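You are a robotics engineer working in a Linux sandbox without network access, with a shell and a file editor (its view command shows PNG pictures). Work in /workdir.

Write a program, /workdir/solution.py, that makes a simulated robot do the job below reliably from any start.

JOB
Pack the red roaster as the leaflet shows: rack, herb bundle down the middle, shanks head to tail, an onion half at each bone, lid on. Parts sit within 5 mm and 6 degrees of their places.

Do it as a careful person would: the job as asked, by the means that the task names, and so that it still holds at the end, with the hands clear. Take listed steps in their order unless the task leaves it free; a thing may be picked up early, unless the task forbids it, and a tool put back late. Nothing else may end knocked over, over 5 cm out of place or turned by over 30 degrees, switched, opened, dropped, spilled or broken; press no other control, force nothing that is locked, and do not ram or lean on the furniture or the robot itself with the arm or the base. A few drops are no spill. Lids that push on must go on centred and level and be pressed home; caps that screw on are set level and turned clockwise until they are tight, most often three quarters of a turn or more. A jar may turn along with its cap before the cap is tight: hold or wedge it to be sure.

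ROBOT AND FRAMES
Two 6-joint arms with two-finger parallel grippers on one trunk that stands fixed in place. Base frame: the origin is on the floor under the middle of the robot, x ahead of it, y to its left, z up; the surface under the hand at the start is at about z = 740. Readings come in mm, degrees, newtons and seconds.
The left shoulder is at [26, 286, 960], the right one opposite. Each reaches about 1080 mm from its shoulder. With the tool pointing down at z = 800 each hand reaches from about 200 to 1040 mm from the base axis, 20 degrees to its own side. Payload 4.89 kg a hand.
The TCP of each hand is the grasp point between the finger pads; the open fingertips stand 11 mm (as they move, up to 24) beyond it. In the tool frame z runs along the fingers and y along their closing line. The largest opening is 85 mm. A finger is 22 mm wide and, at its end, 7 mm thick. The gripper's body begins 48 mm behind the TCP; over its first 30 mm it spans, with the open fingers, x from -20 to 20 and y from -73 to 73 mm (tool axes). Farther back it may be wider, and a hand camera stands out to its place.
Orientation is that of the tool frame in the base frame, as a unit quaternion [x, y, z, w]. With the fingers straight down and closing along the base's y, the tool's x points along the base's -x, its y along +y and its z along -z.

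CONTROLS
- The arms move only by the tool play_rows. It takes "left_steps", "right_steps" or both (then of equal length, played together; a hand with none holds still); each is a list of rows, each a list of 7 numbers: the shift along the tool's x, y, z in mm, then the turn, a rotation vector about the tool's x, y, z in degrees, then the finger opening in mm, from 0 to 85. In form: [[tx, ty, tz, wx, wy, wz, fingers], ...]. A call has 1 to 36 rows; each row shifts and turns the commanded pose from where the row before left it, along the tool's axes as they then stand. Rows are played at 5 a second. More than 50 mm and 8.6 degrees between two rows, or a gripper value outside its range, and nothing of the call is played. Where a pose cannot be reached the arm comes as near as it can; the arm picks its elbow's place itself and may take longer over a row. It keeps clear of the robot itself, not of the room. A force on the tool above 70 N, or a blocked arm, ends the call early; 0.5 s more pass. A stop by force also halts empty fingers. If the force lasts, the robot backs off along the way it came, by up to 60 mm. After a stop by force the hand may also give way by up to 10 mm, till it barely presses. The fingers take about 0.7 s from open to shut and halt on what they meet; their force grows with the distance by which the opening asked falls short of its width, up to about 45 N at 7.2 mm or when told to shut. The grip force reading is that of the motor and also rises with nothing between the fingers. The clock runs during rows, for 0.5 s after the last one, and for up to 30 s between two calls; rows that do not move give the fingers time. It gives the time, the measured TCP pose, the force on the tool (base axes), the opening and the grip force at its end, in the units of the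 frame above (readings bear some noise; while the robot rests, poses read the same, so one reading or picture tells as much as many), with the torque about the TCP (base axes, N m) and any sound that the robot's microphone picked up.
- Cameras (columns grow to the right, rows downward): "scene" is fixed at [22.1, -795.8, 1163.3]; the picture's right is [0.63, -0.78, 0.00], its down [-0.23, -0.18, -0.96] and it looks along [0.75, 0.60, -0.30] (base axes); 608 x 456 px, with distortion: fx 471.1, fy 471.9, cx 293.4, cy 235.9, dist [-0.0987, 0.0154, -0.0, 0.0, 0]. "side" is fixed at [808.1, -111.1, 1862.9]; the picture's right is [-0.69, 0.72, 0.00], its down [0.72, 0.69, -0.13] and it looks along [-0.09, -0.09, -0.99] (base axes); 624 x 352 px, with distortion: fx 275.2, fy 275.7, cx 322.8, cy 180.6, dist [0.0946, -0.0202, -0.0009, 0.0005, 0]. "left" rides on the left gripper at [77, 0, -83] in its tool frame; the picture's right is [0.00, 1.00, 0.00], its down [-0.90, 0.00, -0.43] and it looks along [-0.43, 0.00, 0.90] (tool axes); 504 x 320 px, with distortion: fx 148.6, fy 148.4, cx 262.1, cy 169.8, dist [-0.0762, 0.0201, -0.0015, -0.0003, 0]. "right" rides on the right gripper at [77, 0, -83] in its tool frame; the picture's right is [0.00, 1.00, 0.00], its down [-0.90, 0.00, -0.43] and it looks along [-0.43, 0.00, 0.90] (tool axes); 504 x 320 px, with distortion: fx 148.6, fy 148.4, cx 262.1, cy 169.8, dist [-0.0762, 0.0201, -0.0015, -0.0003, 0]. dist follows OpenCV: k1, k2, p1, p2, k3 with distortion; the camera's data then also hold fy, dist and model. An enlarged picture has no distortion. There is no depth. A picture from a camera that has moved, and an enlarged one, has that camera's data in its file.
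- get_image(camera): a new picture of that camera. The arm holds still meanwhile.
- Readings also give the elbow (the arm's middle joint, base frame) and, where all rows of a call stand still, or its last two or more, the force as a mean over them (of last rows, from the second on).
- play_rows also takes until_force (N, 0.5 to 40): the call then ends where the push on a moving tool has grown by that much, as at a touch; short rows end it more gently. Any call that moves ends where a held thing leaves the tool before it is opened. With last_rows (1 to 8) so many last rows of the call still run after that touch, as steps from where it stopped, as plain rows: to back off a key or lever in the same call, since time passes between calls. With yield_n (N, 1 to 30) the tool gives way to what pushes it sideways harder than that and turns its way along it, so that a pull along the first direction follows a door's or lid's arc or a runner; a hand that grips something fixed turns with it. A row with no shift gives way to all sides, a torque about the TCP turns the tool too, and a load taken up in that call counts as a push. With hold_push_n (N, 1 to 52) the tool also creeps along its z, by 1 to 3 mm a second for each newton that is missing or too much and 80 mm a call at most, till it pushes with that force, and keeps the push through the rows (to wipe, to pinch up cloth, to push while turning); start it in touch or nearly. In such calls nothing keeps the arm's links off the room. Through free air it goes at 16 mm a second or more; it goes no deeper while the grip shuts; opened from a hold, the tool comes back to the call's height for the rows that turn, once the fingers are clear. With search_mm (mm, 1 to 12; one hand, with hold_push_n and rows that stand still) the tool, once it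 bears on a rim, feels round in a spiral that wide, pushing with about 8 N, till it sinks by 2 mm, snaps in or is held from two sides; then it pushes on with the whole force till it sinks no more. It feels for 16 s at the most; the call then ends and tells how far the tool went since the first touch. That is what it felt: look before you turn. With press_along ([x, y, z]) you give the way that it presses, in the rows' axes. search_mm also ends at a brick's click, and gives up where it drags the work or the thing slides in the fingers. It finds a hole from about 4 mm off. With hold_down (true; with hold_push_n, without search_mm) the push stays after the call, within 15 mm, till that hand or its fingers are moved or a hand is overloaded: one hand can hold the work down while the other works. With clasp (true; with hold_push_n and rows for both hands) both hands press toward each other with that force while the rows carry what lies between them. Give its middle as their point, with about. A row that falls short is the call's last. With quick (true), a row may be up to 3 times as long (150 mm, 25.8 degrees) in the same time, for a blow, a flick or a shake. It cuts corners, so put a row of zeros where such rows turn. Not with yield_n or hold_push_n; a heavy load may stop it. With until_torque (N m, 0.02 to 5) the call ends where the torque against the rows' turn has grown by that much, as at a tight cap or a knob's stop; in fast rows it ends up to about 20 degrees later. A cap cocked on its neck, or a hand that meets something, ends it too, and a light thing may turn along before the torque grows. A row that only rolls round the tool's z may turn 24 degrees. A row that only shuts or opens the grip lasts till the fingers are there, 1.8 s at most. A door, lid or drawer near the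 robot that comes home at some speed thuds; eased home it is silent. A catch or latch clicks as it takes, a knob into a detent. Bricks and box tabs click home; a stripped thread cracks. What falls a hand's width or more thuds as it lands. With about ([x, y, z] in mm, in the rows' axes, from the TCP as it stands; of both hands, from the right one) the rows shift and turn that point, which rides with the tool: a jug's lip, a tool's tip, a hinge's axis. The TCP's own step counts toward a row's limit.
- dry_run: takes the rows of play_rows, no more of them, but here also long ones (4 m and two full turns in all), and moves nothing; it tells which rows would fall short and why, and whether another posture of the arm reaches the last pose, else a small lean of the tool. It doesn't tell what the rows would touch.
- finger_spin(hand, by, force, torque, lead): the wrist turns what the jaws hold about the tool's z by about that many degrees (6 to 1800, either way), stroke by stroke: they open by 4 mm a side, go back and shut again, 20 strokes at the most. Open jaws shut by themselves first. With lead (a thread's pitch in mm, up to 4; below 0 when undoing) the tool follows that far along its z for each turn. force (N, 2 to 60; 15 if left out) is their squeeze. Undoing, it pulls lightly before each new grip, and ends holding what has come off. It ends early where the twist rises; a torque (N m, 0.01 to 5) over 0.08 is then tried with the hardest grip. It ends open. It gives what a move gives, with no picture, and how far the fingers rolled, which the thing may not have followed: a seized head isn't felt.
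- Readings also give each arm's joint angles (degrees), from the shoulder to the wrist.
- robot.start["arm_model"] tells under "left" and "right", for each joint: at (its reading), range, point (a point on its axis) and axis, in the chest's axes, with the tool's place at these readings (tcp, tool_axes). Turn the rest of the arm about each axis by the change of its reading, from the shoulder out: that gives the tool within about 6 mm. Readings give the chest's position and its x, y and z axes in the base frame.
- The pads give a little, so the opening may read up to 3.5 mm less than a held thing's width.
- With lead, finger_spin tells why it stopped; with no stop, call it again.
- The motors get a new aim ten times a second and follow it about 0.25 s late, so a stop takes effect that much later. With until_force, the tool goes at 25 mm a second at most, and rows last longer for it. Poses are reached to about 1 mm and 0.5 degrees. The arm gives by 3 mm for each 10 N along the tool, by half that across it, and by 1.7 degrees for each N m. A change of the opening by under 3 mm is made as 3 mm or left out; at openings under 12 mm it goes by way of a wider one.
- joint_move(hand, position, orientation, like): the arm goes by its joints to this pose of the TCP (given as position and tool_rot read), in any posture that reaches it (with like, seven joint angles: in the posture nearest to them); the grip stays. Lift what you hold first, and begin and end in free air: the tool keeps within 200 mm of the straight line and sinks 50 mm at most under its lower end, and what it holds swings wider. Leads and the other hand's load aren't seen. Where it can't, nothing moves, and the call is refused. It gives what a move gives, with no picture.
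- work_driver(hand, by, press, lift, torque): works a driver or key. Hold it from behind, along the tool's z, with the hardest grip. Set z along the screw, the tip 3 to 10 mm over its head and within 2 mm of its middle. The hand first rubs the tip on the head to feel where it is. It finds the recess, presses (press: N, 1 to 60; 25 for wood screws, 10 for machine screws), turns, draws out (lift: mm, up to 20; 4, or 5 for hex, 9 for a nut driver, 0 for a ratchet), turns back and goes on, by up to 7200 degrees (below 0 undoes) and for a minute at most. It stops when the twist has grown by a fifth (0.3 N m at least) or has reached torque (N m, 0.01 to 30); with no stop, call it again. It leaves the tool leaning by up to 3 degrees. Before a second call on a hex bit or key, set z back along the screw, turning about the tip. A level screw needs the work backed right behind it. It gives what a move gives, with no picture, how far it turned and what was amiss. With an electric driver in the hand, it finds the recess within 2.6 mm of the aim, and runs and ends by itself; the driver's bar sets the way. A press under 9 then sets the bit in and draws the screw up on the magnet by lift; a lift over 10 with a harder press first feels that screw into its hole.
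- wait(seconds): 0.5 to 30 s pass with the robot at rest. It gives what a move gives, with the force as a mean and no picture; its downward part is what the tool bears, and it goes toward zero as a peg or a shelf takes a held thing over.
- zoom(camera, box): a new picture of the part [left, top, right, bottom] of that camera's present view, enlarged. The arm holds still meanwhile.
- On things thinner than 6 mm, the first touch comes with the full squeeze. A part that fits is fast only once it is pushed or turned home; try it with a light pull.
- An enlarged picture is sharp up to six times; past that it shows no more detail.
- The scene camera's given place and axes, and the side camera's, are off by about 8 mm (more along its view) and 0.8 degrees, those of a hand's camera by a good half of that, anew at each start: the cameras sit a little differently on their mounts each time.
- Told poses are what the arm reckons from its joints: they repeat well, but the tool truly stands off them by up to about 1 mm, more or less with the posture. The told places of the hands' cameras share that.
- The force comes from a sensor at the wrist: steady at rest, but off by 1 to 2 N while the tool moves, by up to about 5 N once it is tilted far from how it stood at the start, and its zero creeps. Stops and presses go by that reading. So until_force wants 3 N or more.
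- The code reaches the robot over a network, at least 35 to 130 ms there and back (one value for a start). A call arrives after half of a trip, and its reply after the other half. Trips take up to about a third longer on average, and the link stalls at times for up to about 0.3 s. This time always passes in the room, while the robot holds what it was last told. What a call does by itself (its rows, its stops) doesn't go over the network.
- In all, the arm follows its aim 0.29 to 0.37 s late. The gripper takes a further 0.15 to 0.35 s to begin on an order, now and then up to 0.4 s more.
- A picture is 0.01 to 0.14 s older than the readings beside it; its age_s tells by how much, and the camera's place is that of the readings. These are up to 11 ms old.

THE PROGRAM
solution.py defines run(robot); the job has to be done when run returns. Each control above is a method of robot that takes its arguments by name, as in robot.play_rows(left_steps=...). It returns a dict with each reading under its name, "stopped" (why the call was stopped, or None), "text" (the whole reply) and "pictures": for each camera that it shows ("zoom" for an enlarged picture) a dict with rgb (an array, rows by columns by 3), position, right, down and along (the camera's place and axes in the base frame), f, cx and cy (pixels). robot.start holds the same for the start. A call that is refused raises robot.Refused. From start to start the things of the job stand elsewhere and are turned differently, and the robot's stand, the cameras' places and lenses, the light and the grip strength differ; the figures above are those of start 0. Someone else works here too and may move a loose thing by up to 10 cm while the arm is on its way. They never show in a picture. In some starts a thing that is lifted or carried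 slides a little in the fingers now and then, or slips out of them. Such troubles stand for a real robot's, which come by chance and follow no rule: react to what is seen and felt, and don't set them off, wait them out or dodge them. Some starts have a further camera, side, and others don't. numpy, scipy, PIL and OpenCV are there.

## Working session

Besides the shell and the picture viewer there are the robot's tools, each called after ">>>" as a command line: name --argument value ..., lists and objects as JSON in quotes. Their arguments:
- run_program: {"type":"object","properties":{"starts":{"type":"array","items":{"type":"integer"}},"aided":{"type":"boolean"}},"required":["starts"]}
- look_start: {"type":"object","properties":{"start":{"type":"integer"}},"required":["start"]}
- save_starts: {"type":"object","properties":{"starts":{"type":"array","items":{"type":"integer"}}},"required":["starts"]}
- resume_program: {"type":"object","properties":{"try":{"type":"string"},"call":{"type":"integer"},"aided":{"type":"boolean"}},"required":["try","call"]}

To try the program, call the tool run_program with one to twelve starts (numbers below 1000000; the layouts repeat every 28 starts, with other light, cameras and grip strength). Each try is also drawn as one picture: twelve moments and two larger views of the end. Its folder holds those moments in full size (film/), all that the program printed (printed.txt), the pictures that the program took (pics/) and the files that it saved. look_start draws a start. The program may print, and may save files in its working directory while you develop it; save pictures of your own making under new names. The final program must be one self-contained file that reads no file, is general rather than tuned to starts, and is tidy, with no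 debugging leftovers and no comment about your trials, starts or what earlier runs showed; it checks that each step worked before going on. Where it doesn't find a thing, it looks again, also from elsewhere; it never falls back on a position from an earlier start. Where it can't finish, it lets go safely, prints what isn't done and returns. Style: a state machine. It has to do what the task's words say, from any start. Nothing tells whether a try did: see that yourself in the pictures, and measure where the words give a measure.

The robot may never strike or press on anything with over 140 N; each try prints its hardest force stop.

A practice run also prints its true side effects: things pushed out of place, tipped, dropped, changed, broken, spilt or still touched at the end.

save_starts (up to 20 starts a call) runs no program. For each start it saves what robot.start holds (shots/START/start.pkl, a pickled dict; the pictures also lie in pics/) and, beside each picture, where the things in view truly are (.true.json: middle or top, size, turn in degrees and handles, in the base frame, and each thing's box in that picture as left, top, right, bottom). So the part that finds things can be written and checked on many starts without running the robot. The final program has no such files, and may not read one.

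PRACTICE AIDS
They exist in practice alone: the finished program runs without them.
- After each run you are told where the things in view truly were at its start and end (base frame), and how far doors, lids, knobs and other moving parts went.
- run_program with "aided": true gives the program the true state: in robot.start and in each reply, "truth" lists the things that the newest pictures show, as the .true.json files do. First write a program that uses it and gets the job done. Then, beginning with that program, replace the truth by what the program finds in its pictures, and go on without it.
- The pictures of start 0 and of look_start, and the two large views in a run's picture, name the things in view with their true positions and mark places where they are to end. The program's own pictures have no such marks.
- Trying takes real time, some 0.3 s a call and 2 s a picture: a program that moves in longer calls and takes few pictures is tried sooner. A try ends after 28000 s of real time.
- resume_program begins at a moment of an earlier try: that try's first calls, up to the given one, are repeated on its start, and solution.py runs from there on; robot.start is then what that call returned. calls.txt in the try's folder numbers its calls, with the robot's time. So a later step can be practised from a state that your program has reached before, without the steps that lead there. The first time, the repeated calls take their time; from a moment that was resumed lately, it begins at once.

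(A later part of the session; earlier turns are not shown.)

```bash
cd /workdir && ls . src dev runs && cat src/a_base.py
```

```text
.:
dev
pics
runs
shots
solution.py
src
start0
tab.py

dev:
cal.py
cam.py
carve.py
clear.py
clear2.py
clear3.py
fitrim.py
fitshank.py
g.py
holes.py
leaf.py
leafcam.npy
lib0.py
mont.py
off.py
orbit0.pkl
rect.py
shankC.npy
shankR.npy
t1.py
t10.py
t11.py
t12.py
t13.py
t2.py
t3.py
t4.py
t5.py
t6.py
t7.py
t8.py
t9.py
tab2.py
tex.npy
x1.py
x2.py
x3.py
x4.py
x5.py
x6.py
x7.py
x8.py
x9.py

runs:
002_start1
004_start0
005_start0
006_start0
007_start0
008_start0
009_start0
010_start0
011_start0
012_start0
013_start30
014_start56
014_start61
014_start62
014_start63
014_start64
014_start71
014_start72
014_start75
014_start77
014_start81

src:
a_base.py
b_vision.py
c_shapes.py
"""Pack the red roaster as its leaflet shows: rack, herb bundle, shanks, onion halves, lid.

Both hand cameras are calibrated on the holes of the rack. Every part is found by fitting its
shape to pictures from these cameras, taken with a grasp that keeps the gripper off its
neighbours, watched in the hand, set down and measured again. Food that the right arm cannot
take straight to its place is first put on a free spot of the table and stood upright there.

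Lengths are in mm, angles in degrees, and a pose is a 4 x 4 matrix.
"""
import copy
import functools
import itertools
from collections import namedtuple

import cv2
import numpy as np
from scipy.ndimage import gaussian_filter1d, map_coordinates
from scipy.optimize import least_squares
from scipy.spatial import cKDTree
from scipy.spatial.transform import Rotation


# ---------------------------------------------------------------------------------------------
# Poses

def shift(x, y, z):
    pose = np.eye(4)
    pose[:3, 3] = x, y, z
    return pose


def twist(vector):
    """The pose of a shift (first three numbers) and a rotation vector (last three)."""
    pose = shift(*vector[:3])
    pose[:3, :3] = cv2.Rodrigues(np.radians(np.asarray(vector[3:6], float)))[0]
    return pose


def untwist(pose):
    return np.r_[pose[:3, 3], Rotation.from_matrix(pose[:3, :3]).as_rotvec(degrees=True)]


def turn_x(angle):
    return twist((0, 0, 0, angle, 0, 0))


def turn_y(angle):
    return twist((0, 0, 0, 0, angle, 0))


def turn_z(angle):
    return twist((0, 0, 0, 0, 0, angle))


def level(x, y, z, yaw=0.0):
    return shift(x, y, z) @ turn_z(yaw)


def placed(pose, position):
    """The orientation of pose, at another position."""
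    pose = pose.copy()
    pose[:3, 3] = position
    return pose


def inverse(pose):
    return np.linalg.inv(pose)


def apply(pose, points):
    return np.asarray(points, float) @ pose[:3, :3].T + pose[:3, 3]


def wrap(angle, period=360.0):
    return (angle + period / 2) % period - period / 2


def yaw_of(pose):
    return np.degrees(np.arctan2(pose[1, 0], pose[0, 0]))


def roll_of(pose):
    return np.degrees(np.arctan2(pose[2, 1], pose[2, 2]))


def pitch_of(pose):
    return -np.degrees(np.arcsin(np.clip(pose[2, 0], -1, 1)))


def tilt_of(pose):
    return np.degrees(np.arccos(np.clip(pose[2, 2], -1, 1)))


def unit(vectors):
    return vectors / np.maximum(np.linalg.norm(vectors, axis=-1, keepdims=True), 1e-9)


def gap(a, b):
    """How far apart two poses are in the plane of the table."""
    return float(np.linalg.norm(a[:2, 3] - b[:2, 3]))


def oval(half_x, half_y, power, count):
    """Points round a superellipse."""
    angle = np.linspace(0, 2 * np.pi, count, endpoint=False)
    x, y = half_x * np.cos(angle), half_y * np.sin(angle)
    size = (np.abs(x / half_x) ** power + np.abs(y / half_y) ** power) ** (1 / power)
    return np.c_[x / size, y / size, np.zeros(count)]


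# ---------------------------------------------------------------------------------------------
# The gripper, in the tool frame

DOWN = turn_y(180)


def fingertip(opening):
    """How far the fingertips stand beyond the TCP."""
    return np.sqrt(57.5 ** 2 - (opening / 2 - 5.5) ** 2) - 33.0


def finger_blocks(opening):
    """The links of one finger as convex blocks: half their width in x, and corners in y, z."""
    inner, tip, closed = opening / 2, fingertip(opening), 85.0 - opening
    knuckle = (inner + 31, tip - 47)
    crank = (68 - 0.0013 * closed ** 2, -87.5 + 0.3 * closed)
    return [
        (11.0, [(inner, tip), (inner + 7.5, tip), (inner + 7.5, tip - 37.5), (inner, tip - 37.5)]),
        (7.5, [(inner + 7, tip - 6.5), (inner + 13.5, tip - 6.5), (inner + 13.5, tip - 38),
               (inner + 7, tip - 38)]),
        (14.0, [(inner + 4, tip - 39), knuckle, crank, (19, -83), (7, -80), (inner, tip - 46)]),
        (19.5, [(0.7 * inner + 9, tip - 60), (19, -83), (7, -80), (0.7 * inner - 3, tip - 60)]),
        (15.0, [(0, -48), (17, -48), (42, -84), (0, -84)]),
    ]


# ---------------------------------------------------------------------------------------------
# Pictures

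class View:
    """One enlarged picture from a hand camera."""

    def __init__(self, picture, arm):
        self.rgb = np.asarray(picture["rgb"])
        self.focal, self.centre = picture["f"], np.array([picture["cx"], picture["cy"]])
        self.told = camera_pose(picture)
        self.tool = self.told @ inverse(arm.camera)
        self.opening = arm.opening
        self.size = np.array(self.rgb.shape[1::-1])
        self.colour = cv2.GaussianBlur(self.rgb.astype(np.float32), (0, 0), 0.7)
        self.remount(arm.mount)

    def remount(self, mount):
        """Use this correction of the camera's told pose; mark what the fingers leave in sight."""
        self.pose = self.told @ mount
        self.eye = self.pose[:3, 3]
        self.free = np.ones(self.rgb.shape[:2], np.uint8)
        for half, corners in finger_blocks(self.opening):
            block = np.array([(x + dx, y + dy, z + dz) for y, z in corners for x in (-half, half)
                              for dx, dy, dz in 1.5 * np.r_[np.eye(3), -np.eye(3)]])
            for side in (1, -1):
                fill_hull(self.free, self.project(apply(self.tool, block * [1, side, 1])), 0)

    def project(self, points, pose=None):
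        pose = self.pose if pose is None else pose
        local = (points - pose[:3, 3]) @ pose[:3, :3]
        return self.focal * local[..., :2] / np.maximum(local[..., 2:], 5.0) + self.centre

    def rays(self, pixels):
        flat = (np.asarray(pixels, float) - self.centre) / self.focal
        return flat @ self.pose[:3, :2].T + self.pose[:3, 2]

    def on_plane(self, pixels, z):
        rays = self.rays(pixels)
        return self.eye + rays * (z - self.eye[2]) / np.minimum(rays[..., 2:], -1e-3)

    def mm_per_pixel(self, points):
        return (points - self.eye) @ self.pose[:3, 2] / self.focal

    def sees(self, pixels):
        return sample(self.free, pixels, order=0) > 0

    def cast(self):
        """The hues of the palest parts of the picture, which should be grey."""
        pale = self.colour.min(2)
        return np.array(hues(np.median(self.colour[pale >= np.percentile(pale, 70)], 0)))


def camera_pose(picture):
    pose = shift(*picture["position"])
    axes = np.array([picture["right"], picture["down"], picture["along"]], float).T
    pose[:3, :3] = Rotation.from_matrix(axes).as_matrix()
    return pose


def sample(image, pixels, order=1):
    """The values of an image at these pixels, zero outside it."""
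    if image.ndim == 3:
        return np.stack([sample(image[..., k], pixels) for k in range(image.shape[2])], -1)
    return map_coordinates(image, [pixels[..., 1], pixels[..., 0]], order=order)


def fill_hull(image, pixels, value):
    corners = np.round(np.clip(pixels, -2e4, 2e4) * 8).astype(np.int32)
    cv2.fillConvexPoly(image, cv2.convexHull(corners), value, shift=3)


# ---------------------------------------------------------------------------------------------
# The arms

TABLE = 740.0
TRAVEL = TABLE + 170.0      # height of the TCP at which a hand and its load pass over everything


class Retry(Exception):
    """The step did not go as planned: look afresh and do it again."""


class GiveUp(Exception):
    """The job cannot be finished."""


class Arm:
    """Moves one arm and takes its pictures."""

    def __init__(self, robot, name):
        self.robot, self.name = robot, name
        self.side = 1 if name == "left" else -1
        self.reading = robot.start
        self.shoulder = np.add(robot.start["chest position"],
                               robot.start["arm_model"][name]["point"][0])
        picture = robot.start["pictures"][name]
        self.camera = inverse(self.pose) @ camera_pose(picture)
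        self.lens = picture["f"], np.array([picture["cx"], picture["cy"]])
        self.frame = np.array(np.shape(picture["rgb"])[1::-1])
        self.mount = np.eye(4)
        self.asked = 85.0

    @property
    def pose(self):
        pose = shift(*self.reading[self.name + "_position"])
        pose[:3, :3] = Rotation.from_quat(self.reading[self.name + "_tool_rot"]).as_matrix()
        return pose

    @property
    def opening(self):
        return self.reading[self.name + "_width"]

    @property
    def squeeze(self):
        return self.reading[self.name + "_finger_force"]

    def bearing(self, point):
        """The direction from the shoulder to a point."""
        return np.degrees(np.arctan2(*(point - self.shoulder)[1::-1]))

    def reach(self, pose):
        """What is left of the arm's reach (mm) and the last joint's angle, at a tool pose."""
        axis = pose[:3, 2]
        wrist = pose[:3, 3] - 242.0 * axis - self.shoulder
        heading = np.arctan2(wrist[1], wrist[0]) + self.side * np.arcsin(
            134.0 / max(np.hypot(wrist[0], wrist[1]), 135.0))
        ahead = np.array([np.cos(heading), np.sin(heading), 0.0])
        link = unit(np.array([-axis[2] * ahead[0], -axis[2] * ahead[1], axis @ ahead]))
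        elbow_span = wrist - 100.0 * link
        spin = np.arctan2(pose[:3, 1] @ link, -pose[:3, 0] @ link)
        return 816.0 - np.hypot(elbow_span @ ahead, elbow_span[2]), -np.degrees(spin)

    def reaches(self, pose, margin=6.0):
        spare, spin = self.reach(pose)
        return spare > margin and abs(spin) < 168.0

    def path(self, start, goal, step, turn):
        """Poses along a straight way on which the last joint keeps within its range."""
        def split(pose):
            lean = np.cross([0, 0, -1.0], pose[:3, 2])
            lean = unit(lean) * np.degrees(np.arccos(np.clip(-pose[2, 2], -1, 1)))
            yaw = yaw_of(twist(np.r_[0, 0, 0, -lean]) @ pose @ DOWN)
            usual = self.bearing(pose[:3, 3]) + self.reach(pose)[1]
            return np.r_[pose[:3, 3], lean, usual + wrap(yaw - usual)]

        first, last = split(start), split(goal)
        change = last - first
        angle = np.hypot(np.linalg.norm(change[3:6]), change[6]) + 0.2 * np.linalg.norm(change[3:6])
        count = int(max(1, np.ceil(np.linalg.norm(change[:3]) / step), np.ceil(angle / turn)))
        return [twist(q[:6]) @ turn_z(q[6]) @ DOWN for q in np.linspace(first, last, count + 1)[1:]]

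    def play(self, poses, **options):
        """Play rows through these poses. Returns why the arm stopped early, or None."""
        poses = [self.pose] + list(poses)
        rows = [[*map(float, untwist(inverse(a) @ b)), float(self.asked)]
                for a, b in zip(poses, poses[1:])]
        for first in range(0, len(rows), 36):
            steps = {self.name + "_steps": rows[first:first + 36]}
            self.reading = self.robot.play_rows(**steps, **options)
            if self.reading["stopped"]:
                return self.reading["stopped"]
        return None

    def move(self, *goals, step=45.0, turn=7.5, **options):
        poses = [self.pose]
        for goal in goals:
            poses += self.path(poses[-1], goal, step, turn)
        return self.play(poses[1:], **options)

    def fingers(self, opening):
        self.asked = float(np.clip(opening, 0.0, 85.0))
        rows = [[0.0] * 6 + [self.asked]] * 3
        self.reading = self.robot.play_rows(**{self.name + "_steps": rows})

    def within_reach(self, pose):
        """The pose, drawn toward the shoulder as far as the arm needs."""
        for _ in range(40):
            spare = self.reach(pose)[0]
            if spare > 6.0:
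                break
            pose = shift(*unit(self.shoulder - pose[:3, 3])[:2] * (8.0 - spare), 0) @ pose
        return pose

    def picture(self, points):
        """An enlarged picture that holds these points."""
        local = apply(inverse(self.pose @ self.camera @ self.mount), points)
        pixels = self.lens[0] * local[:, :2] / np.maximum(local[:, 2:], 5.0) + self.lens[1]
        low, high = np.clip([pixels.min(0), pixels.max(0)], 0, self.frame)
        half = self.frame / 2 * np.clip(((high - low) / self.frame).max(), 1 / 6, 1.0)
        middle = np.clip((low + high) / 2, half, self.frame - half)
        box = [int(round(edge)) for edge in (*(middle - half), *(middle + half))]
        return View(self.robot.zoom(camera=self.name, box=box)["pictures"]["zoom"], self)

    def viewpoint(self, point, distance, slant=8.0, aside=0.0, swing=0.0):
        """A tool pose from which the camera sees a point clear of the fingers.

        The camera stands back from the point by the angle slant, and more where the reach needs
        it. aside moves it sideways by an angle, and swing turns the whole round the point.
        """
        point = np.asarray(point, float)
        bearing = self.bearing(point) + self.side * 9.0
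        for extra in range(0, 400, 4):
            back = min(slant + extra, 52.0)
            ease = max(0.0, 1 - max(0, extra - 20) / 60)
            frame = level(*point, bearing + swing * ease)
            away = distance + max(0, slant + extra - 52.0) * 4
            eye = apply(frame @ turn_y(-back) @ turn_x(-aside), [0, 0, away])
            pose = frame @ turn_y(min(0.0, 13.0 - back)) @ DOWN
            pose = placed(pose, eye - pose[:3, :3] @ self.camera[:3, 3])
            pose[2, 3] = max(pose[2, 3], TRAVEL - 25.0)
            if self.reaches(pose, 12.0):
                break
        return self.within_reach(pose)


def ball(point, radius, rise=None):
    """Points round a place, to frame a picture with."""
    rise = radius if rise is None else rise
    ring = oval(radius, radius, 2, 12) + np.asarray(point, float)
    return np.r_[ring, [np.add(point, [0, 0, rise]), np.add(point, [0, 0, -rise])]]
```

```bash
cd /workdir && cat src/b_vision.py
```

```text
# ---------------------------------------------------------------------------------------------
# Fitting a pose to what is seen

LOOSE = (40, 40, 40, 40, 40, 40)        # how far a fit may leave its first guess, in the part's axes
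FLAT = (40, 40, 0.05, 0.02, 0.02, 40)


def sight_planes(view, pixels, normals):
    """The planes through the camera and these short lines in its picture: normals and offsets."""
    along = np.c_[-normals[:, 1], normals[:, 0]]
    planes = unit(np.cross(view.rays(pixels), view.rays(pixels + along)))
    return planes, planes @ view.eye


def settle(pose, points, planes, offsets, guess, leeway, scale):
    """The pose that lays the part's points into their planes. Also gives each point's miss."""
    stiff = 1 / np.square(leeway)
    for _ in range(4):
        miss = (apply(pose, points) * planes).sum(1) - offsets
        local = planes @ pose[:3, :3]
        slope = np.c_[local, np.radians(np.cross(points, local))]
        weight = 0.25 / (1 + (miss / scale) ** 2) ** 2
        step = np.linalg.solve((slope.T * weight) @ slope + np.diag(stiff),
                               -(slope.T * weight) @ miss - stiff * untwist(inverse(guess) @ pose))
        pose = pose @ twist(step)
    return pose, (apply(pose, points) * planes).sum(1) - offsets


def find_edges(shape, view, points, normals, span):
    """Where the picture turns from strong colour to pale, within span mm along each normal."""
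    pixels = view.project(points)
    offsets = np.linspace(-span - 3, span + 3, 61)
    pace = offsets[1] - offsets[0]
    per_mm = normals / view.mm_per_pixel(points)[:, None]
    probes = pixels[:, None] + per_mm[:, None] * offsets[:, None]
    profile = shape.pallor(sample(view.colour, probes))
    blur = max(0.8, span / 6, np.median(view.mm_per_pixel(points))) / pace
    rise = gaussian_filter1d(profile, blur, order=1, mode="nearest") * blur * 2.5
    contrast = rise / (gaussian_filter1d(profile, blur, mode="nearest") + 10)
    hidden = gaussian_filter1d(1.0 - view.sees(probes), blur, mode="nearest") > 0.05
    peak = (rise >= np.roll(rise, 1, 1)) & (rise > np.roll(rise, -1, 1))
    usable = peak & ~hidden & (np.abs(offsets) <= span)
    best = np.argmax(usable * contrast * np.exp(-0.5 * (offsets / span) ** 2), 1).clip(1, 59)
    row = np.arange(len(points))
    before, top, after = (rise[row, best + k] for k in (-1, 0, 1))
    fine = (0.5 * (before - after) / np.minimum(before - 2 * top + after, -1e-6)).clip(-1, 1)
    found = usable[row, best] & (contrast[row, best] > 0.22)
    return pixels + per_mm * (offsets[best] + fine * pace)[:, None], found, ~hidden[:, 30]


def fit_outline(shape, views, guess, leeway, spans):
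    """Fit a shape's outline to pictures. Gives the pose and the share of the outline that fits."""
    pose, share = guess, 0.0
    for span in spans:
        points, planes, offsets, in_sight = [], [], [], 0
        for view in views:
            outline, normals = shape.outline(view, pose)
            if len(outline) < 5:
                continue
            pixels, found, visible = find_edges(shape, view, apply(pose, outline), normals, span)
            plane, offset = sight_planes(view, pixels[found], normals[found])
            points.append(outline[found])
            planes.append(plane)
            offsets.append(offset)
            in_sight += (visible | found).sum()
        if sum(map(len, points)) < 15:
            return pose, 0.0
        pose, miss = settle(pose, np.concatenate(points), np.concatenate(planes),
                            np.concatenate(offsets), guess, leeway, max(1.2, span / 2))
        share = (np.abs(miss) < shape.slack).sum() / max(in_sight, 40)
    return pose, share


def rectify(view, frame, half, pace):
    """The picture as it lies on a frame's x-y plane, and which of its pixels were in sight."""
    x, y = (np.arange(-size, size + pace / 2, pace) for size in half)
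    points = apply(frame, np.stack([*np.meshgrid(x, y), np.zeros((len(y), len(x)))], -1))
    pixels = view.project(points).astype(np.float32)
    fine = pace / max(view.mm_per_pixel(frame[:3, 3]), 0.05)
    colour = cv2.GaussianBlur(view.colour, (0, 0), fine / 2) if fine > 2 else view.colour
    image = cv2.remap(colour, pixels, None, cv2.INTER_LINEAR, borderMode=cv2.BORDER_REPLICATE)
    return image, cv2.remap(view.free, pixels, None, cv2.INTER_NEAREST) > 0, points


def hues(colour):
    """How much more red, and more blue, than green there is, as logarithms."""
    logs = np.log(colour + 6.0)
    return logs[..., 0] - logs[..., 1], logs[..., 2] - logs[..., 1]


def ramp(value, low, high):
    return np.clip((value - low) / (high - low), 0, 1)


# ---------------------------------------------------------------------------------------------
# The rack, known by its holes. Its frame lies in the top of its plate, x along its length.

HOLE_PITCH = (17.74, 17.64)
HOLES = np.array([(i, j) for i in range(-5, 6) for j in range(-3, 4)
                  if abs(i) + abs(j) <= 6 and (j or abs(i) < 4)])
PLATE = 9.2                 # top of the plate over the rack's feet


def hole_spots(view, frame, half):
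    """The middles of dark dots that are a hole's size on this plane."""
    pace = 0.6
    image, in_sight, points = rectify(view, frame, half, pace)
    shade = np.log(image.mean(2) + 8)
    ring = cv2.circle(np.zeros((21, 21), np.uint8), (10, 10), 10, 1, 1)
    depth = cv2.erode(cv2.GaussianBlur(shade, (0, 0), 1.2), ring) - cv2.GaussianBlur(shade, (0, 0), 2)
    clear = cv2.erode(in_sight.astype(np.uint8), ring, borderValue=0) > 0
    peaks = (depth == cv2.dilate(depth, np.ones((15, 15)))) & (depth > 0.1) & clear
    grid = np.stack(np.mgrid[-8:9, -8:9][::-1], -1)
    spots = []
    for row, column in zip(*np.nonzero(peaks)):
        patch = shade[row - 8:row + 9, column - 8:column + 9]
        dark = np.clip((shade[row, column] - patch) / depth[row, column] + 0.75, 0, 0.4)
        dark *= np.linalg.norm(grid, axis=-1) < 8.5
        middle = (dark[..., None] * grid).sum((0, 1)) / dark.sum() * pace
        spots.append(points[row, column] + frame[:3, :2] @ middle)
    return np.reshape(spots, (-1, 3))


def largest_lattice(spots):
    """The largest square grid among plane points: its cells and the points that fill them."""
    best = np.zeros((0, 2), int), np.zeros(0, int)
    if len(spots) < 12:
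        return best
    tree = cKDTree(spots)
    for seed in range(len(spots)):
        step = spots[tree.query(spots[seed], 2)[1][1]] - spots[seed]
        miss, near = tree.query(spots[seed] + [-step[1], step[0]])
        if seed in best[1] or miss > 3 or not 13 < np.linalg.norm(step) < 24:
            continue
        mapping = np.r_[np.c_[step, spots[near] - spots[seed], spots[seed]], [[0, 0, 1]]]
        for size in (1, 2, 3, 5, 7, 10):
            cells = np.array(list(itertools.product(range(-size, size + 1), repeat=2)))
            miss, index = tree.query(cv2.perspectiveTransform(cells[None] * 1.0, mapping)[0])
            cells, index = cells[miss < 3], index[miss < 3]
            mapping = cv2.findHomography(cells * 1.0, spots[index])[0] if len(cells) > 5 else None
            if mapping is None:
                break
        if mapping is not None and len(cells) == len(set(index)) > len(best[0]):
            best = cells, index
    return best


def hole_points(cells):
    return np.c_[cells * HOLE_PITCH, np.zeros(len(cells))]


def fit_holes(sightings, guess, leeway=LOOSE):
    """The rack's pose from sightings (view, holes, their pixels), and which holes fit it."""
    planes, offsets = zip(*(sight_planes(view, pixels, np.tile(normal, (len(pixels), 1)))
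                            for normal in np.eye(2) for view, _, pixels in sightings))
    points = np.concatenate([holes for _, holes, _ in sightings] * 2)
    pose = guess
    for scale in (30, 3, 0.7):
        pose, miss = settle(pose, points, np.concatenate(planes), np.concatenate(offsets),
                            guess, leeway, scale)
    return pose, np.hypot(*miss.reshape(2, -1)) < 1.5


def find_holes(view, frame, half):
    """Search a plane for the rack. Gives its pose, the holes seen and their pixels, or None."""
    spots = hole_spots(view, frame, half)
    cells, index = largest_lattice(apply(inverse(frame), spots)[:, :2])
    if len(cells) < 24:
        return None
    known = set(map(tuple, HOLES))
    layouts = [turned - np.round(turned.mean(0)).astype(int) + offset
               for turned in (cells, cells[:, ::-1] * [1, -1])
               for offset in itertools.product(range(-3, 4), repeat=2)]
    hits = [np.array([tuple(cell) in known for cell in layout]) for layout in layouts]
    best = np.argmax([hit.sum() - 0.01 * np.abs(layout.mean(0)).sum()
                      for hit, layout in zip(hits, layouts)])
    points, spots = hole_points(layouts[best][hits[best]]), spots[index[hits[best]]]
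    axes = np.linalg.lstsq(np.c_[points[:, :2], np.ones(len(points))], spots, rcond=None)[0]
    guess = level(*axes[2], np.degrees(np.arctan2(axes[0, 1], axes[0, 0])))
    pose, good = fit_holes([(view, points, view.project(spots))], guess)
    points, pixels = points[good], view.project(spots[good])
    if abs(yaw_of(pose)) > 90:
        pose, points = pose @ turn_z(180), -points
    return (pose, points, pixels) if len(points) >= 24 and pose[2, 3] > TABLE - 25 else None


def calibrate(sightings):
    """The camera's true place on its mount, from pictures of the rack lying flat on the table.

    Gives the correction, the rack's pose and the largest mean miss of any picture, in mm.
    """
    def rack_at(q):
        return level(q[0], q[1], TABLE + PLATE + q[2], q[3])

    def misses(q):
        for view, points, pixels in sightings:
            world = apply(rack_at(q), points)
            yield (view.project(world, view.told @ twist(q[4:])) - pixels) * view.mm_per_pixel(
                world)[:, None]

    def residuals(q):
        doubts = np.r_[q[2] / 0.3, q[4:7] / 6.0, q[7:] / 0.7]
        return np.r_[np.concatenate(list(misses(q))).ravel(), doubts]

    view, points, pixels = sightings[0]
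    flat = np.linalg.lstsq(np.c_[points[:, :2], np.ones(len(points))],
                           view.on_plane(pixels, TABLE + PLATE), rcond=None)[0]
    first = np.r_[flat[2, :2], 0, np.degrees(np.arctan2(flat[0, 1], flat[0, 0])), np.zeros(6)]
    q = least_squares(residuals, first, loss="soft_l1", f_scale=1.0).x
    return twist(q[4:]), rack_at(q), max(np.linalg.norm(miss, axis=1).mean() for miss in misses(q))
```

```bash
cd /workdir && cat src/c_shapes.py
```

```text
# ---------------------------------------------------------------------------------------------
# Colours

def redness(image):
    red, blue = hues(image)
    return ramp(red, 0.45, 0.75) * ramp(blue, 0.25, 0.1)


def purpleness(image):
    red, blue = hues(image)
    return ramp(red + blue, 0.25, 0.55) * ramp(blue, 0.0, 0.12)


def disc(radius):
    return cv2.getStructuringElement(cv2.MORPH_ELLIPSE, (2 * int(radius) + 1,) * 2)


def dip(chart, width):
    """How far a map lies under its surroundings, in patches up to this many pixels wide."""
    return cv2.morphologyEx(cv2.GaussianBlur(chart, (0, 0), 0.5 + width / 40), cv2.MORPH_CLOSE,
                            disc(width / 2), borderType=cv2.BORDER_REPLICATE) - chart


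def brownness(image, pace):
    """Patches of brown or green on a paler and greyer ground."""
    blue = hues(cv2.GaussianBlur(image, (0, 0), 2 / pace))[1]
    contrast = dip(np.log(image.min(2) + 6.0), 90 / pace) + 1.5 * dip(blue, 90 / pace)
    return ramp(contrast, 0.6, 1.0) * ramp(blue, -0.05, -0.2) * (1 - redness(image))


# ---------------------------------------------------------------------------------------------
# Shapes: how each kind of thing looks, what room it takes and how it can be held

BOARD = 12.0                # top of the prep board over the table
RACK_FOOT = 4.0             # floor of the roaster over the table

Grip = namedtuple("Grip", "hold width cost")    # hold: the tool's pose in the part's frame


def pinch(point, width, depth, lean=0.0, pitch=0.0, yaw=0.0, cost=0.0):
    """The grip whose fingertips pass a point by this depth."""
    axes = shift(*point) @ turn_x(lean) @ turn_y(pitch) @ turn_z(yaw) @ DOWN
    return Grip(axes @ shift(0, 0, depth - fingertip(width)), width, cost)


def curve_normals(pixels):
    """The outward normals of a closed curve in a picture."""
    along = unit(np.roll(pixels, -1, 0) - np.roll(pixels, 1, 0))
    normals = np.c_[along[:, 1], -along[:, 0]]
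    return normals * np.sign(((pixels - pixels.mean(0)) * normals).sum())


def beyond(*overshoots):
    """The signed distance from a solid, given how far points lie past each of its faces."""
    overshoots = np.array(overshoots)
    return np.linalg.norm(np.maximum(overshoots, 0), axis=0) + np.minimum(overshoots.max(0), 0)


def box_distance(points, middle, half):
    return beyond(*(np.abs(points - middle) - half).T)


def oval_distance(points, half_x, half_y, power=3.1):
    x, y = np.abs(points[:, 0]) / half_x + 1e-6, np.abs(points[:, 1]) / half_y + 1e-6
    size = (x ** power + y ** power) ** (1 / power)
    return (size - 1) / np.hypot((x / size) ** (power - 1) / half_x, (y / size) ** (power - 1) / half_y)


class Shape:
    rest = 0.0              # height of the frame over what the part rests on
    sight = 0.0             # height, in the frame, of the plane in which the part is looked for
    band = (4, 12)          # the strip round its plan that should look different from it
    period = 180            # the turn about z after which it is the same again
    supports = (0.0,)       # heights over the table that it may rest on
    leeway = LOOSE
    least_share = 0.5       # of its outline, that has to fit the pictures
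    firm = True             # whether it may be gripped with full force
    touch = 10.0            # N that show it has been set down

    @staticmethod
    def pallor(colour):
        """What rises across the outline, from the part to its ground."""
        return colour[..., 1:].min(-1)

    def turns(self):
        return [turn_z(yaw) for yaw in range(0, 360, self.period)]

    def hide(self, view, pose):
        """The view with this part marked as out of sight."""
        return view

    def fit(self, views, guess, leeway, spans=(10, 7, 4, 3, 2.5)):
        return fit_outline(self, views, guess, leeway, spans)

    def measure(self, views, guess):
        return self.fit(views, guess, self.leeway)

    def candidates(self, view, middle, half):
        """Level poses near a point, at its height, that suit the picture; the best come first."""
        pace, extent = 2.0, np.abs(self.plan).max() + self.band[1]
        frame = shift(middle[0], middle[1], middle[2] + self.sight)
        image, in_sight, points = rectify(view, frame, (half + extent,) * 2, pace)
        inside, around = (np.where(in_sight, chart, blind).astype(np.float32)
                          for chart, blind in zip(self.maps(image, pace), (0.2, 0.4)))
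        size = int(extent / pace) + 1
        yaws = np.arange(0, self.period, 4 if extent > 100 else 10)
        scores = []
        for yaw in yaws:
            stamp = np.zeros((2 * size + 1,) * 2, np.uint8)
            corners = (self.plan @ turn_z(yaw)[:2, :2].T / pace + size) * 8
            cv2.fillPoly(stamp, [np.round(corners).astype(np.int32)], 1, shift=3)
            away = cv2.distanceTransform(1 - stamp, cv2.DIST_L2, 3) * pace
            band = (away > self.band[0]) & (away <= self.band[1])
            scores.append(cv2.filter2D(inside, -1, stamp / stamp.sum())
                          - cv2.filter2D(around, -1, band / band.sum()))
        best, turn = np.max(scores, 0), np.argmax(scores, 0)
        best[(np.abs(points - frame[:3, 3])[..., :2] > half).any(-1)] = -1
        found = []
        while best.max() > 0.3 and len(found) < 4:
            peak = np.unravel_index(np.argmax(best), best.shape)
            found.append(level(*points[peak][:2], middle[2], yaws[turn[peak]]))
            local = apply(inverse(found[-1]), points)[..., :2]
            best[(np.abs(local) < np.abs(self.plan).max(0) + 8).all(-1)] = -1
        return found

    def is_level(self, pose):
        return tilt_of(pose) < 3.5

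    def flattened(self, pose):
        """The exact pose, if this one shows the part level on a known support; else None."""
        height = pose[2, 3] - self.rest - TABLE
        support = min(self.supports, key=lambda known: abs(known - height))
        if abs(support - height) > 4.5 or not self.is_level(pose):
            return None
        return level(pose[0, 3], pose[1, 3], TABLE + support + self.rest, yaw_of(pose))

    def righted(self, pose):
        """The pose, at the origin and without yaw, in which to lay the part on the table."""
        return shift(0, 0, self.rest)


class Roaster(Shape):
    """Known by the inner edge of its red rim. The frame lies in its foot, x along its length."""

    name, size, slack, sight, band = "roaster", 145.0, 1.0, 87.3, (0, 7)
    leeway = FLAT
    points = oval(120.4, 85.6, 3.09, 160) + [0, 0, sight]
    plan = points[:, :2]

    def outline(self, view, pose):
        return self.points, -curve_normals(view.project(apply(pose, self.points)))

    def maps(self, image, pace):
        line = np.maximum(redness(image), ramp(dip(-hues(image)[0], 12 / pace), 0.06, 0.16))
        return 1 - redness(image), 1 - cv2.dilate(line, disc(3 / pace))

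    def measure(self, views, guess):
        return self.fit(views, placed(guess, (guess[0, 3], guess[1, 3], TABLE)), FLAT)

    def distance(self, points):
        flare = 0.1 * np.clip(points[:, 2], 0, 88)
        wall = np.abs(oval_distance(points, 111.6 + flare, 76.8 + flare) - 2.3) - 2.3
        return np.minimum(beyond(wall, points[:, 2] - 88),
                          box_distance(np.abs(points), (133, 0, 76), (12, 36, 7)))


class Lid(Shape):
    """Known by the bead round its edge. The frame lies in its foot, x along its length."""

    name, size, slack, sight, band = "lid", 130.0, 1.5, 9.3, (3, 14)
    supports, touch = (0.0, 80.0), 12.0
    points = oval(121.4, 86.4, 3.15, 160) + [0, 0, sight]
    plan = oval(126.3, 91.3, 3.15, 60)[:, :2]

    @staticmethod
    def pallor(colour):
        return 150 * (colour[..., 1] + 4) / (colour[..., 0] + 4)

    def outline(self, view, pose):
        pixels = view.project(apply(pose, self.points))
        normals = curve_normals(pixels)
        return self.points - 4.9 * sight_planes(view, pixels, normals)[0] @ pose[:3, :3], normals

    def maps(self, image, pace):
        return (redness(image),) * 2

    def is_level(self, pose):
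        return tilt_of(pose) < 2.0

    def distance(self, points):
        return np.minimum(beyond(oval_distance(points, 126.3, 91.3), points[:, 2] - 34),
                          box_distance(points, (0, 0, 40), (19, 19, 20)))

    def grips(self, pose):
        return [pinch((0, 0, 52), 37.5, 18, yaw=yaw, cost=0.3 * (yaw != 0)) for yaw in (0, 90)]


class Rack(Shape):
    """Known by its holes. The frame lies in the top of its plate, x along its length."""

    name, size, rest, supports, touch = "rack", 115.0, PLATE, (0.0, RACK_FOOT), 9.0

    def candidates(self, view, middle, half):
        found = find_holes(view, shift(*middle), (half + self.size,) * 2)
        return [found[0]] if found else []

    def fit(self, views, guess, leeway, spans=None):
        sightings = []
        for view in views:
            spots = hole_spots(view, guess, (self.size, 80))
            if len(spots):
                points = hole_points(HOLES)
                miss, index = cKDTree(spots).query(apply(guess, points))
                sightings.append((view, points[miss < 7], view.project(spots[index[miss < 7]])))
        if sum(len(points) for _, points, _ in sightings) < 8:
            return guess, 0.0
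        pose, good = fit_holes(sightings, guess, leeway)
        in_sight = sum(view.sees(view.project(apply(pose, hole_points(HOLES)))).sum() for view in views)
        return pose, good.sum() / max(in_sight, 15)

    def is_level(self, pose):
        return tilt_of(pose) < 1.5

    def distance(self, points):
        return box_distance(np.abs(points), (79, 0, 26), (13, 2, 27))

    def grips(self, pose):
        return [pinch((-79, 0, 30), 4.0, 14, yaw=yaw) for yaw in (0, 180)]


class Food(Shape):
    """A solid of rings round an axis, with the frame in its middle.

    A ring is its place on the axis, its radius, and the radius's waves: cos, sin and cos 2.
    """

    supports, firm, touch = (0.0, BOARD), False, 3.5
    axis, rings = np.eye(4), ()

    def __init__(self):
        rings = np.array([ring + (0,) * (5 - len(ring)) for ring in self.rings], float)
        run = np.r_[0, np.cumsum(np.hypot(*np.diff(rings[:, :2], axis=0).T))]
        self.profile = np.stack([np.interp(np.linspace(0, run[-1], int(run[-1] / 2)), run, column)
                                 for column in rings.T], 1)
        self.angles = np.arange(0.0, 360.0, 5.0)
        cos, sin = np.cos(np.radians(self.angles)), np.sin(np.radians(self.angles))
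        radii = self.profile[:, 1:] @ [np.ones_like(cos), cos, sin, cos * cos - sin * sin]
        along = self.profile[:, :1] + np.zeros_like(radii)
        self.skin = apply(self.axis, np.stack([along, radii * cos, radii * sin], -1))
        self.skin[..., 2] = np.maximum(self.skin[..., 2], -self.rest)
        self.points = self.skin.reshape(-1, 3)
        self.plan = cv2.convexHull(self.points[:, :2].astype(np.float32))[:, 0]
        self.size = float(np.linalg.norm(self.points, axis=1).max())

    def ring(self, along):
        """The radius at places on the axis, and the two offsets of the ring's middle."""
        return [np.interp(along, self.profile[:, 0], column) for column in self.profile.T[1:4]]

    def silhouette(self, view, pose):
        pixels = view.project(apply(pose, self.skin))
        mask = np.zeros(view.free.shape, np.uint8)
        for ring in range(0, len(pixels) - 1, 2):
            fill_hull(mask, pixels[ring:ring + 3].reshape(-1, 2), 1)
        return mask, pixels.reshape(-1, 2)

    def hide(self, view, pose):
        view = copy.copy(view)
        view.free = view.free * (1 - self.silhouette(view, pose)[0])
        return view

    def outline(self, view, pose):
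        mask, pixels = self.silhouette(view, pose)
        contours = cv2.findContours(mask, cv2.RETR_EXTERNAL, cv2.CHAIN_APPROX_NONE)[0]
        if not contours or len(max(contours, key=len)) < 30:
            return np.zeros((0, 3)), np.zeros((0, 2))
        curve = gaussian_filter1d(max(contours, key=len)[:, 0] * 1.0, 3, axis=0, mode="wrap")
        normals = curve_normals(curve)
        keep = np.nonzero(((curve > 3) & (curve < view.size - 4)).all(1))[0][::1 + len(curve) // 200]
        nearest = cKDTree(pixels).query(curve[keep] + 12 * normals[keep])[1]
        return self.points[nearest], normals[keep]

    def distance(self, points):
        along, y, z = apply(self.axis.T, points).T
        radius, middle_y, middle_z = self.ring(along)
        return beyond(np.hypot(y - middle_y, z - middle_z) - radius - 1.0,
                      np.abs(along) - self.profile[-1, 0])


class Shank(Food):
    """x runs to the bone; upright, the herb crust lies between +y and +z."""

    name, slack, period, rest, least_share = "shank", 2.0, 360, 26.0, 0.42
    leeway = (40, 40, 40, 0.02, 20, 40)
    rings = (
        (-62.5, 4.2, 0.2, -2.0), (-59, 12.3, 1.0, -2.8), (-55, 17.0, 1.1, -3.4, -0.5),
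        (-50, 20.3, 1.2, -3.0, -0.9), (-44, 23.4, 1.2, -2.8, -1.1), (-37, 24.8, 0.8, -2.9, -1.6),
        (-30, 25.4, 0.6, -3.5, -1.3), (-22, 26.1, 1.2, -3.7, -0.3), (-14, 24.7, 1.2, -2.7, -0.3),
        (-6, 22.7, 1.8, -1.6, -0.8), (2, 20.0, 1.4, -1.9, -1.2), (10, 17.7, 0.9, -2.3, -1.0),
        (18, 15.4, -0.2, -2.9), (26, 13.0, 1.0, -3.3), (34, 10.9, 2.8, -3.5), (41, 9.5, 1.5, -2.7),
        (46, 7.7, 1.6, -2.5), (50, 5.3, 1.2, -3.6), (54, 5.2, 1.1, -4.0), (58, 6.6, 1.1, -4.2),
        (62.5, 6.7, 1.2, -4.0),
    )

    def maps(self, image, pace):
        return (brownness(image, pace),) * 2

    def crust_turn(self, views, pose):
        """The turn about x that lays the model's crust on the one seen."""
        skin = self.skin[(self.profile[:, 0] > -50) & (self.profile[:, 0] < 28)]
        points, outward = apply(pose, skin), unit(skin * [0, 1, 1]) @ pose[:3, :3].T
        votes = np.zeros(len(self.angles))
        for view in views:
            pixels = view.project(points)
            facing = ramp((outward * unit(view.eye - points)).sum(-1), 0.2, 0.6) * view.sees(pixels)
            red, blue = np.subtract(hues(sample(view.colour, pixels)), view.cast()[:, None, None])
            votes += (facing * ramp(blue, 0.0, -0.25) * np.clip((0.14 - red) / 0.1, -1, 1)).sum(0)
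        turns = np.arange(-180.0, 180.0)
        crust = ramp(np.abs(wrap(self.angles - 45 - turns[:, None])), 58, 42)
        return turn_x(turns[np.argmax(crust @ votes)])

    def measure(self, views, guess):
        pose, share = self.fit(views, guess, self.leeway)
        return self.fit(views, pose @ self.crust_turn(views, pose), self.leeway, (6, 4, 2.5))

    def is_level(self, pose):
        return abs(roll_of(pose)) < 14 and abs(pitch_of(pose)) < 3

    def righted(self, pose):
        """A shank on its side is rolled back in steps that the wrist can lean through."""
        roll = roll_of(pose)
        rolled = turn_x(0.0 if abs(roll) < 58 else roll - np.sign(roll) * min(56, abs(roll) / 2 + 12))
        return shift(0, 0, -apply(rolled, self.points)[:, 2].min()) @ rolled

    def grips(self, pose):
        found = []
        for along, lean, pitch, depth, yaw in itertools.product(
                (-22, -8, 5, 15), np.arange(-28, 29, 7), (0, -12, 12, -25, 25), (4, 8), (0, 180)):
            lean = lean - roll_of(pose)
            middle = np.r_[along, self.ring(along)[1:]]
            axes = turn_x(lean) @ turn_y(pitch)
            local = (self.points - middle) @ axes[:3, :3]
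            across = local[(np.abs(local[:, 0]) < 11) & (local[:, 2] > -depth), 1]
            middle += axes[:3, 1] * (across.max() + across.min()) / 2
            cost = 0.03 * abs(along + 20) + 0.1 * (8 - depth)
            found.append(pinch(middle, np.ptp(across) + 1.5, depth, lean, pitch, yaw, cost))
        return found


class Onion(Food):
    """z runs from the flat base up to the cut face."""

    name, slack, period, rest, axis = "onion half", 1.2, 10, 14.0, turn_y(-90)
    leeway, least_share = (40, 40, 40, 15, 15, 0.02), 0.45
    rings = ((-14, 20.7), (-9, 22.0), (-4, 22.2), (0, 21.4), (4, 20.3), (9, 18.2), (14, 14.5))
    face = oval(14.4, 14.4, 2, 48) + [0, 0, 14]

    def outline(self, view, pose):
        """The outline of the skin, and the edge of the cut face where skin shows beyond it."""
        points, normals = super().outline(view, pose)
        eye = unit(apply(inverse(pose), view.eye))
        skin = points[:, 2] < 12
        shows = (unit(self.face + [0, 0, 4]) @ eye > 0.25) & (eye[2] > 0.4)
        inward = -curve_normals(view.project(apply(pose, self.face)))
        return np.r_[points[skin], self.face[shows]], np.r_[normals[skin], inward[shows]]

    def maps(self, image, pace):
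        purple = purpleness(image)
        pink = ramp(np.add(*hues(image)), 0.06, 0.16) * cv2.dilate(purple, disc(25 / pace))
        return pink * (1 - redness(image)), purple

    def is_level(self, pose):
        return tilt_of(pose) < 5

    def grips(self, pose):
        return [pinch((along, 0, -6), width, 8 - height, lean, pitch,
                      cost=0.15 * (height - 5) + 0.2 * abs(along))
                for (height, width), lean, pitch, along in itertools.product(
                    ((5, 45.5), (10, 45.0), (15, 42.5)), (0, -4, 4), (0, -10, 10, -22), (0, 4))]


class Herb(Food):
    """x runs along the bundle."""

    name, slack, rest, band = "herb bundle", 1.5, 9.0, (4, 18)
    leeway = (40, 40, 40, 0.02, 20, 40)
    rings = ((-45, 4.0), (-41, 6.8), (-36, 8.8), (36, 8.8), (41, 6.8), (45, 4.0))

    def maps(self, image, pace):
        brown = brownness(image, pace)
        green = brown * ramp(np.add(*hues(image)), -0.2, -0.4)
        return brown * cv2.dilate(green, disc(4 / pace)), brown

    def grips(self, pose):
        return [pinch((along, 0, 0), 19.5, depth, lean, pitch, cost=0.06 * abs(along) + 0.4 * (5 - depth))
                for along, lean, pitch, depth in itertools.product(
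                    (0, -12, 12, -24, 24), (0, -7, 7, -14, 14), (0, -12, 12, -24, 24, -36, 36), (5, 2.5))]


ROASTER, LID, RACK, SHANK, ONION, HERB = Roaster(), Lid(), Rack(), Shank(), Onion(), Herb()


def crossing(views, points):
    """Where two cameras' lines of sight through these points meet, and by how much they miss."""
    first, second = (unit(point - view.eye) for view, point in zip(views, points))
    far = np.linalg.lstsq(np.c_[first, -second], views[1].eye - views[0].eye, rcond=None)[0]
    ends = views[0].eye + far[0] * first, views[1].eye + far[1] * second
    return (ends[0] + ends[1]) / 2, np.linalg.norm(ends[0] - ends[1])


def locate(shape, views, middle, half):
    """Every pose near a point in which two pictures show this shape: (pose, share), best first."""
    found, lift = [], np.array([0, 0, shape.sight])
    for support in shape.supports if np.ptp(shape.supports) > 20 else [np.mean(shape.supports)]:
        place = middle[0], middle[1], TABLE + support + shape.rest
        for first, second in itertools.product(*(shape.candidates(view, place, half) for view in views)):
            point, miss = crossing(views, (first[:3, 3] + lift, second[:3, 3] + lift))
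            if miss < 10 and -20 < point[2] - shape.sight - place[2] < 90:
                found.append(shape.measure(views, placed(first, point - lift)))
    return sorted((fit for fit in found if fit[1] > shape.least_share
                   and fit[0][2, 3] > TABLE + shape.rest - 8), key=lambda fit: -fit[1])
```

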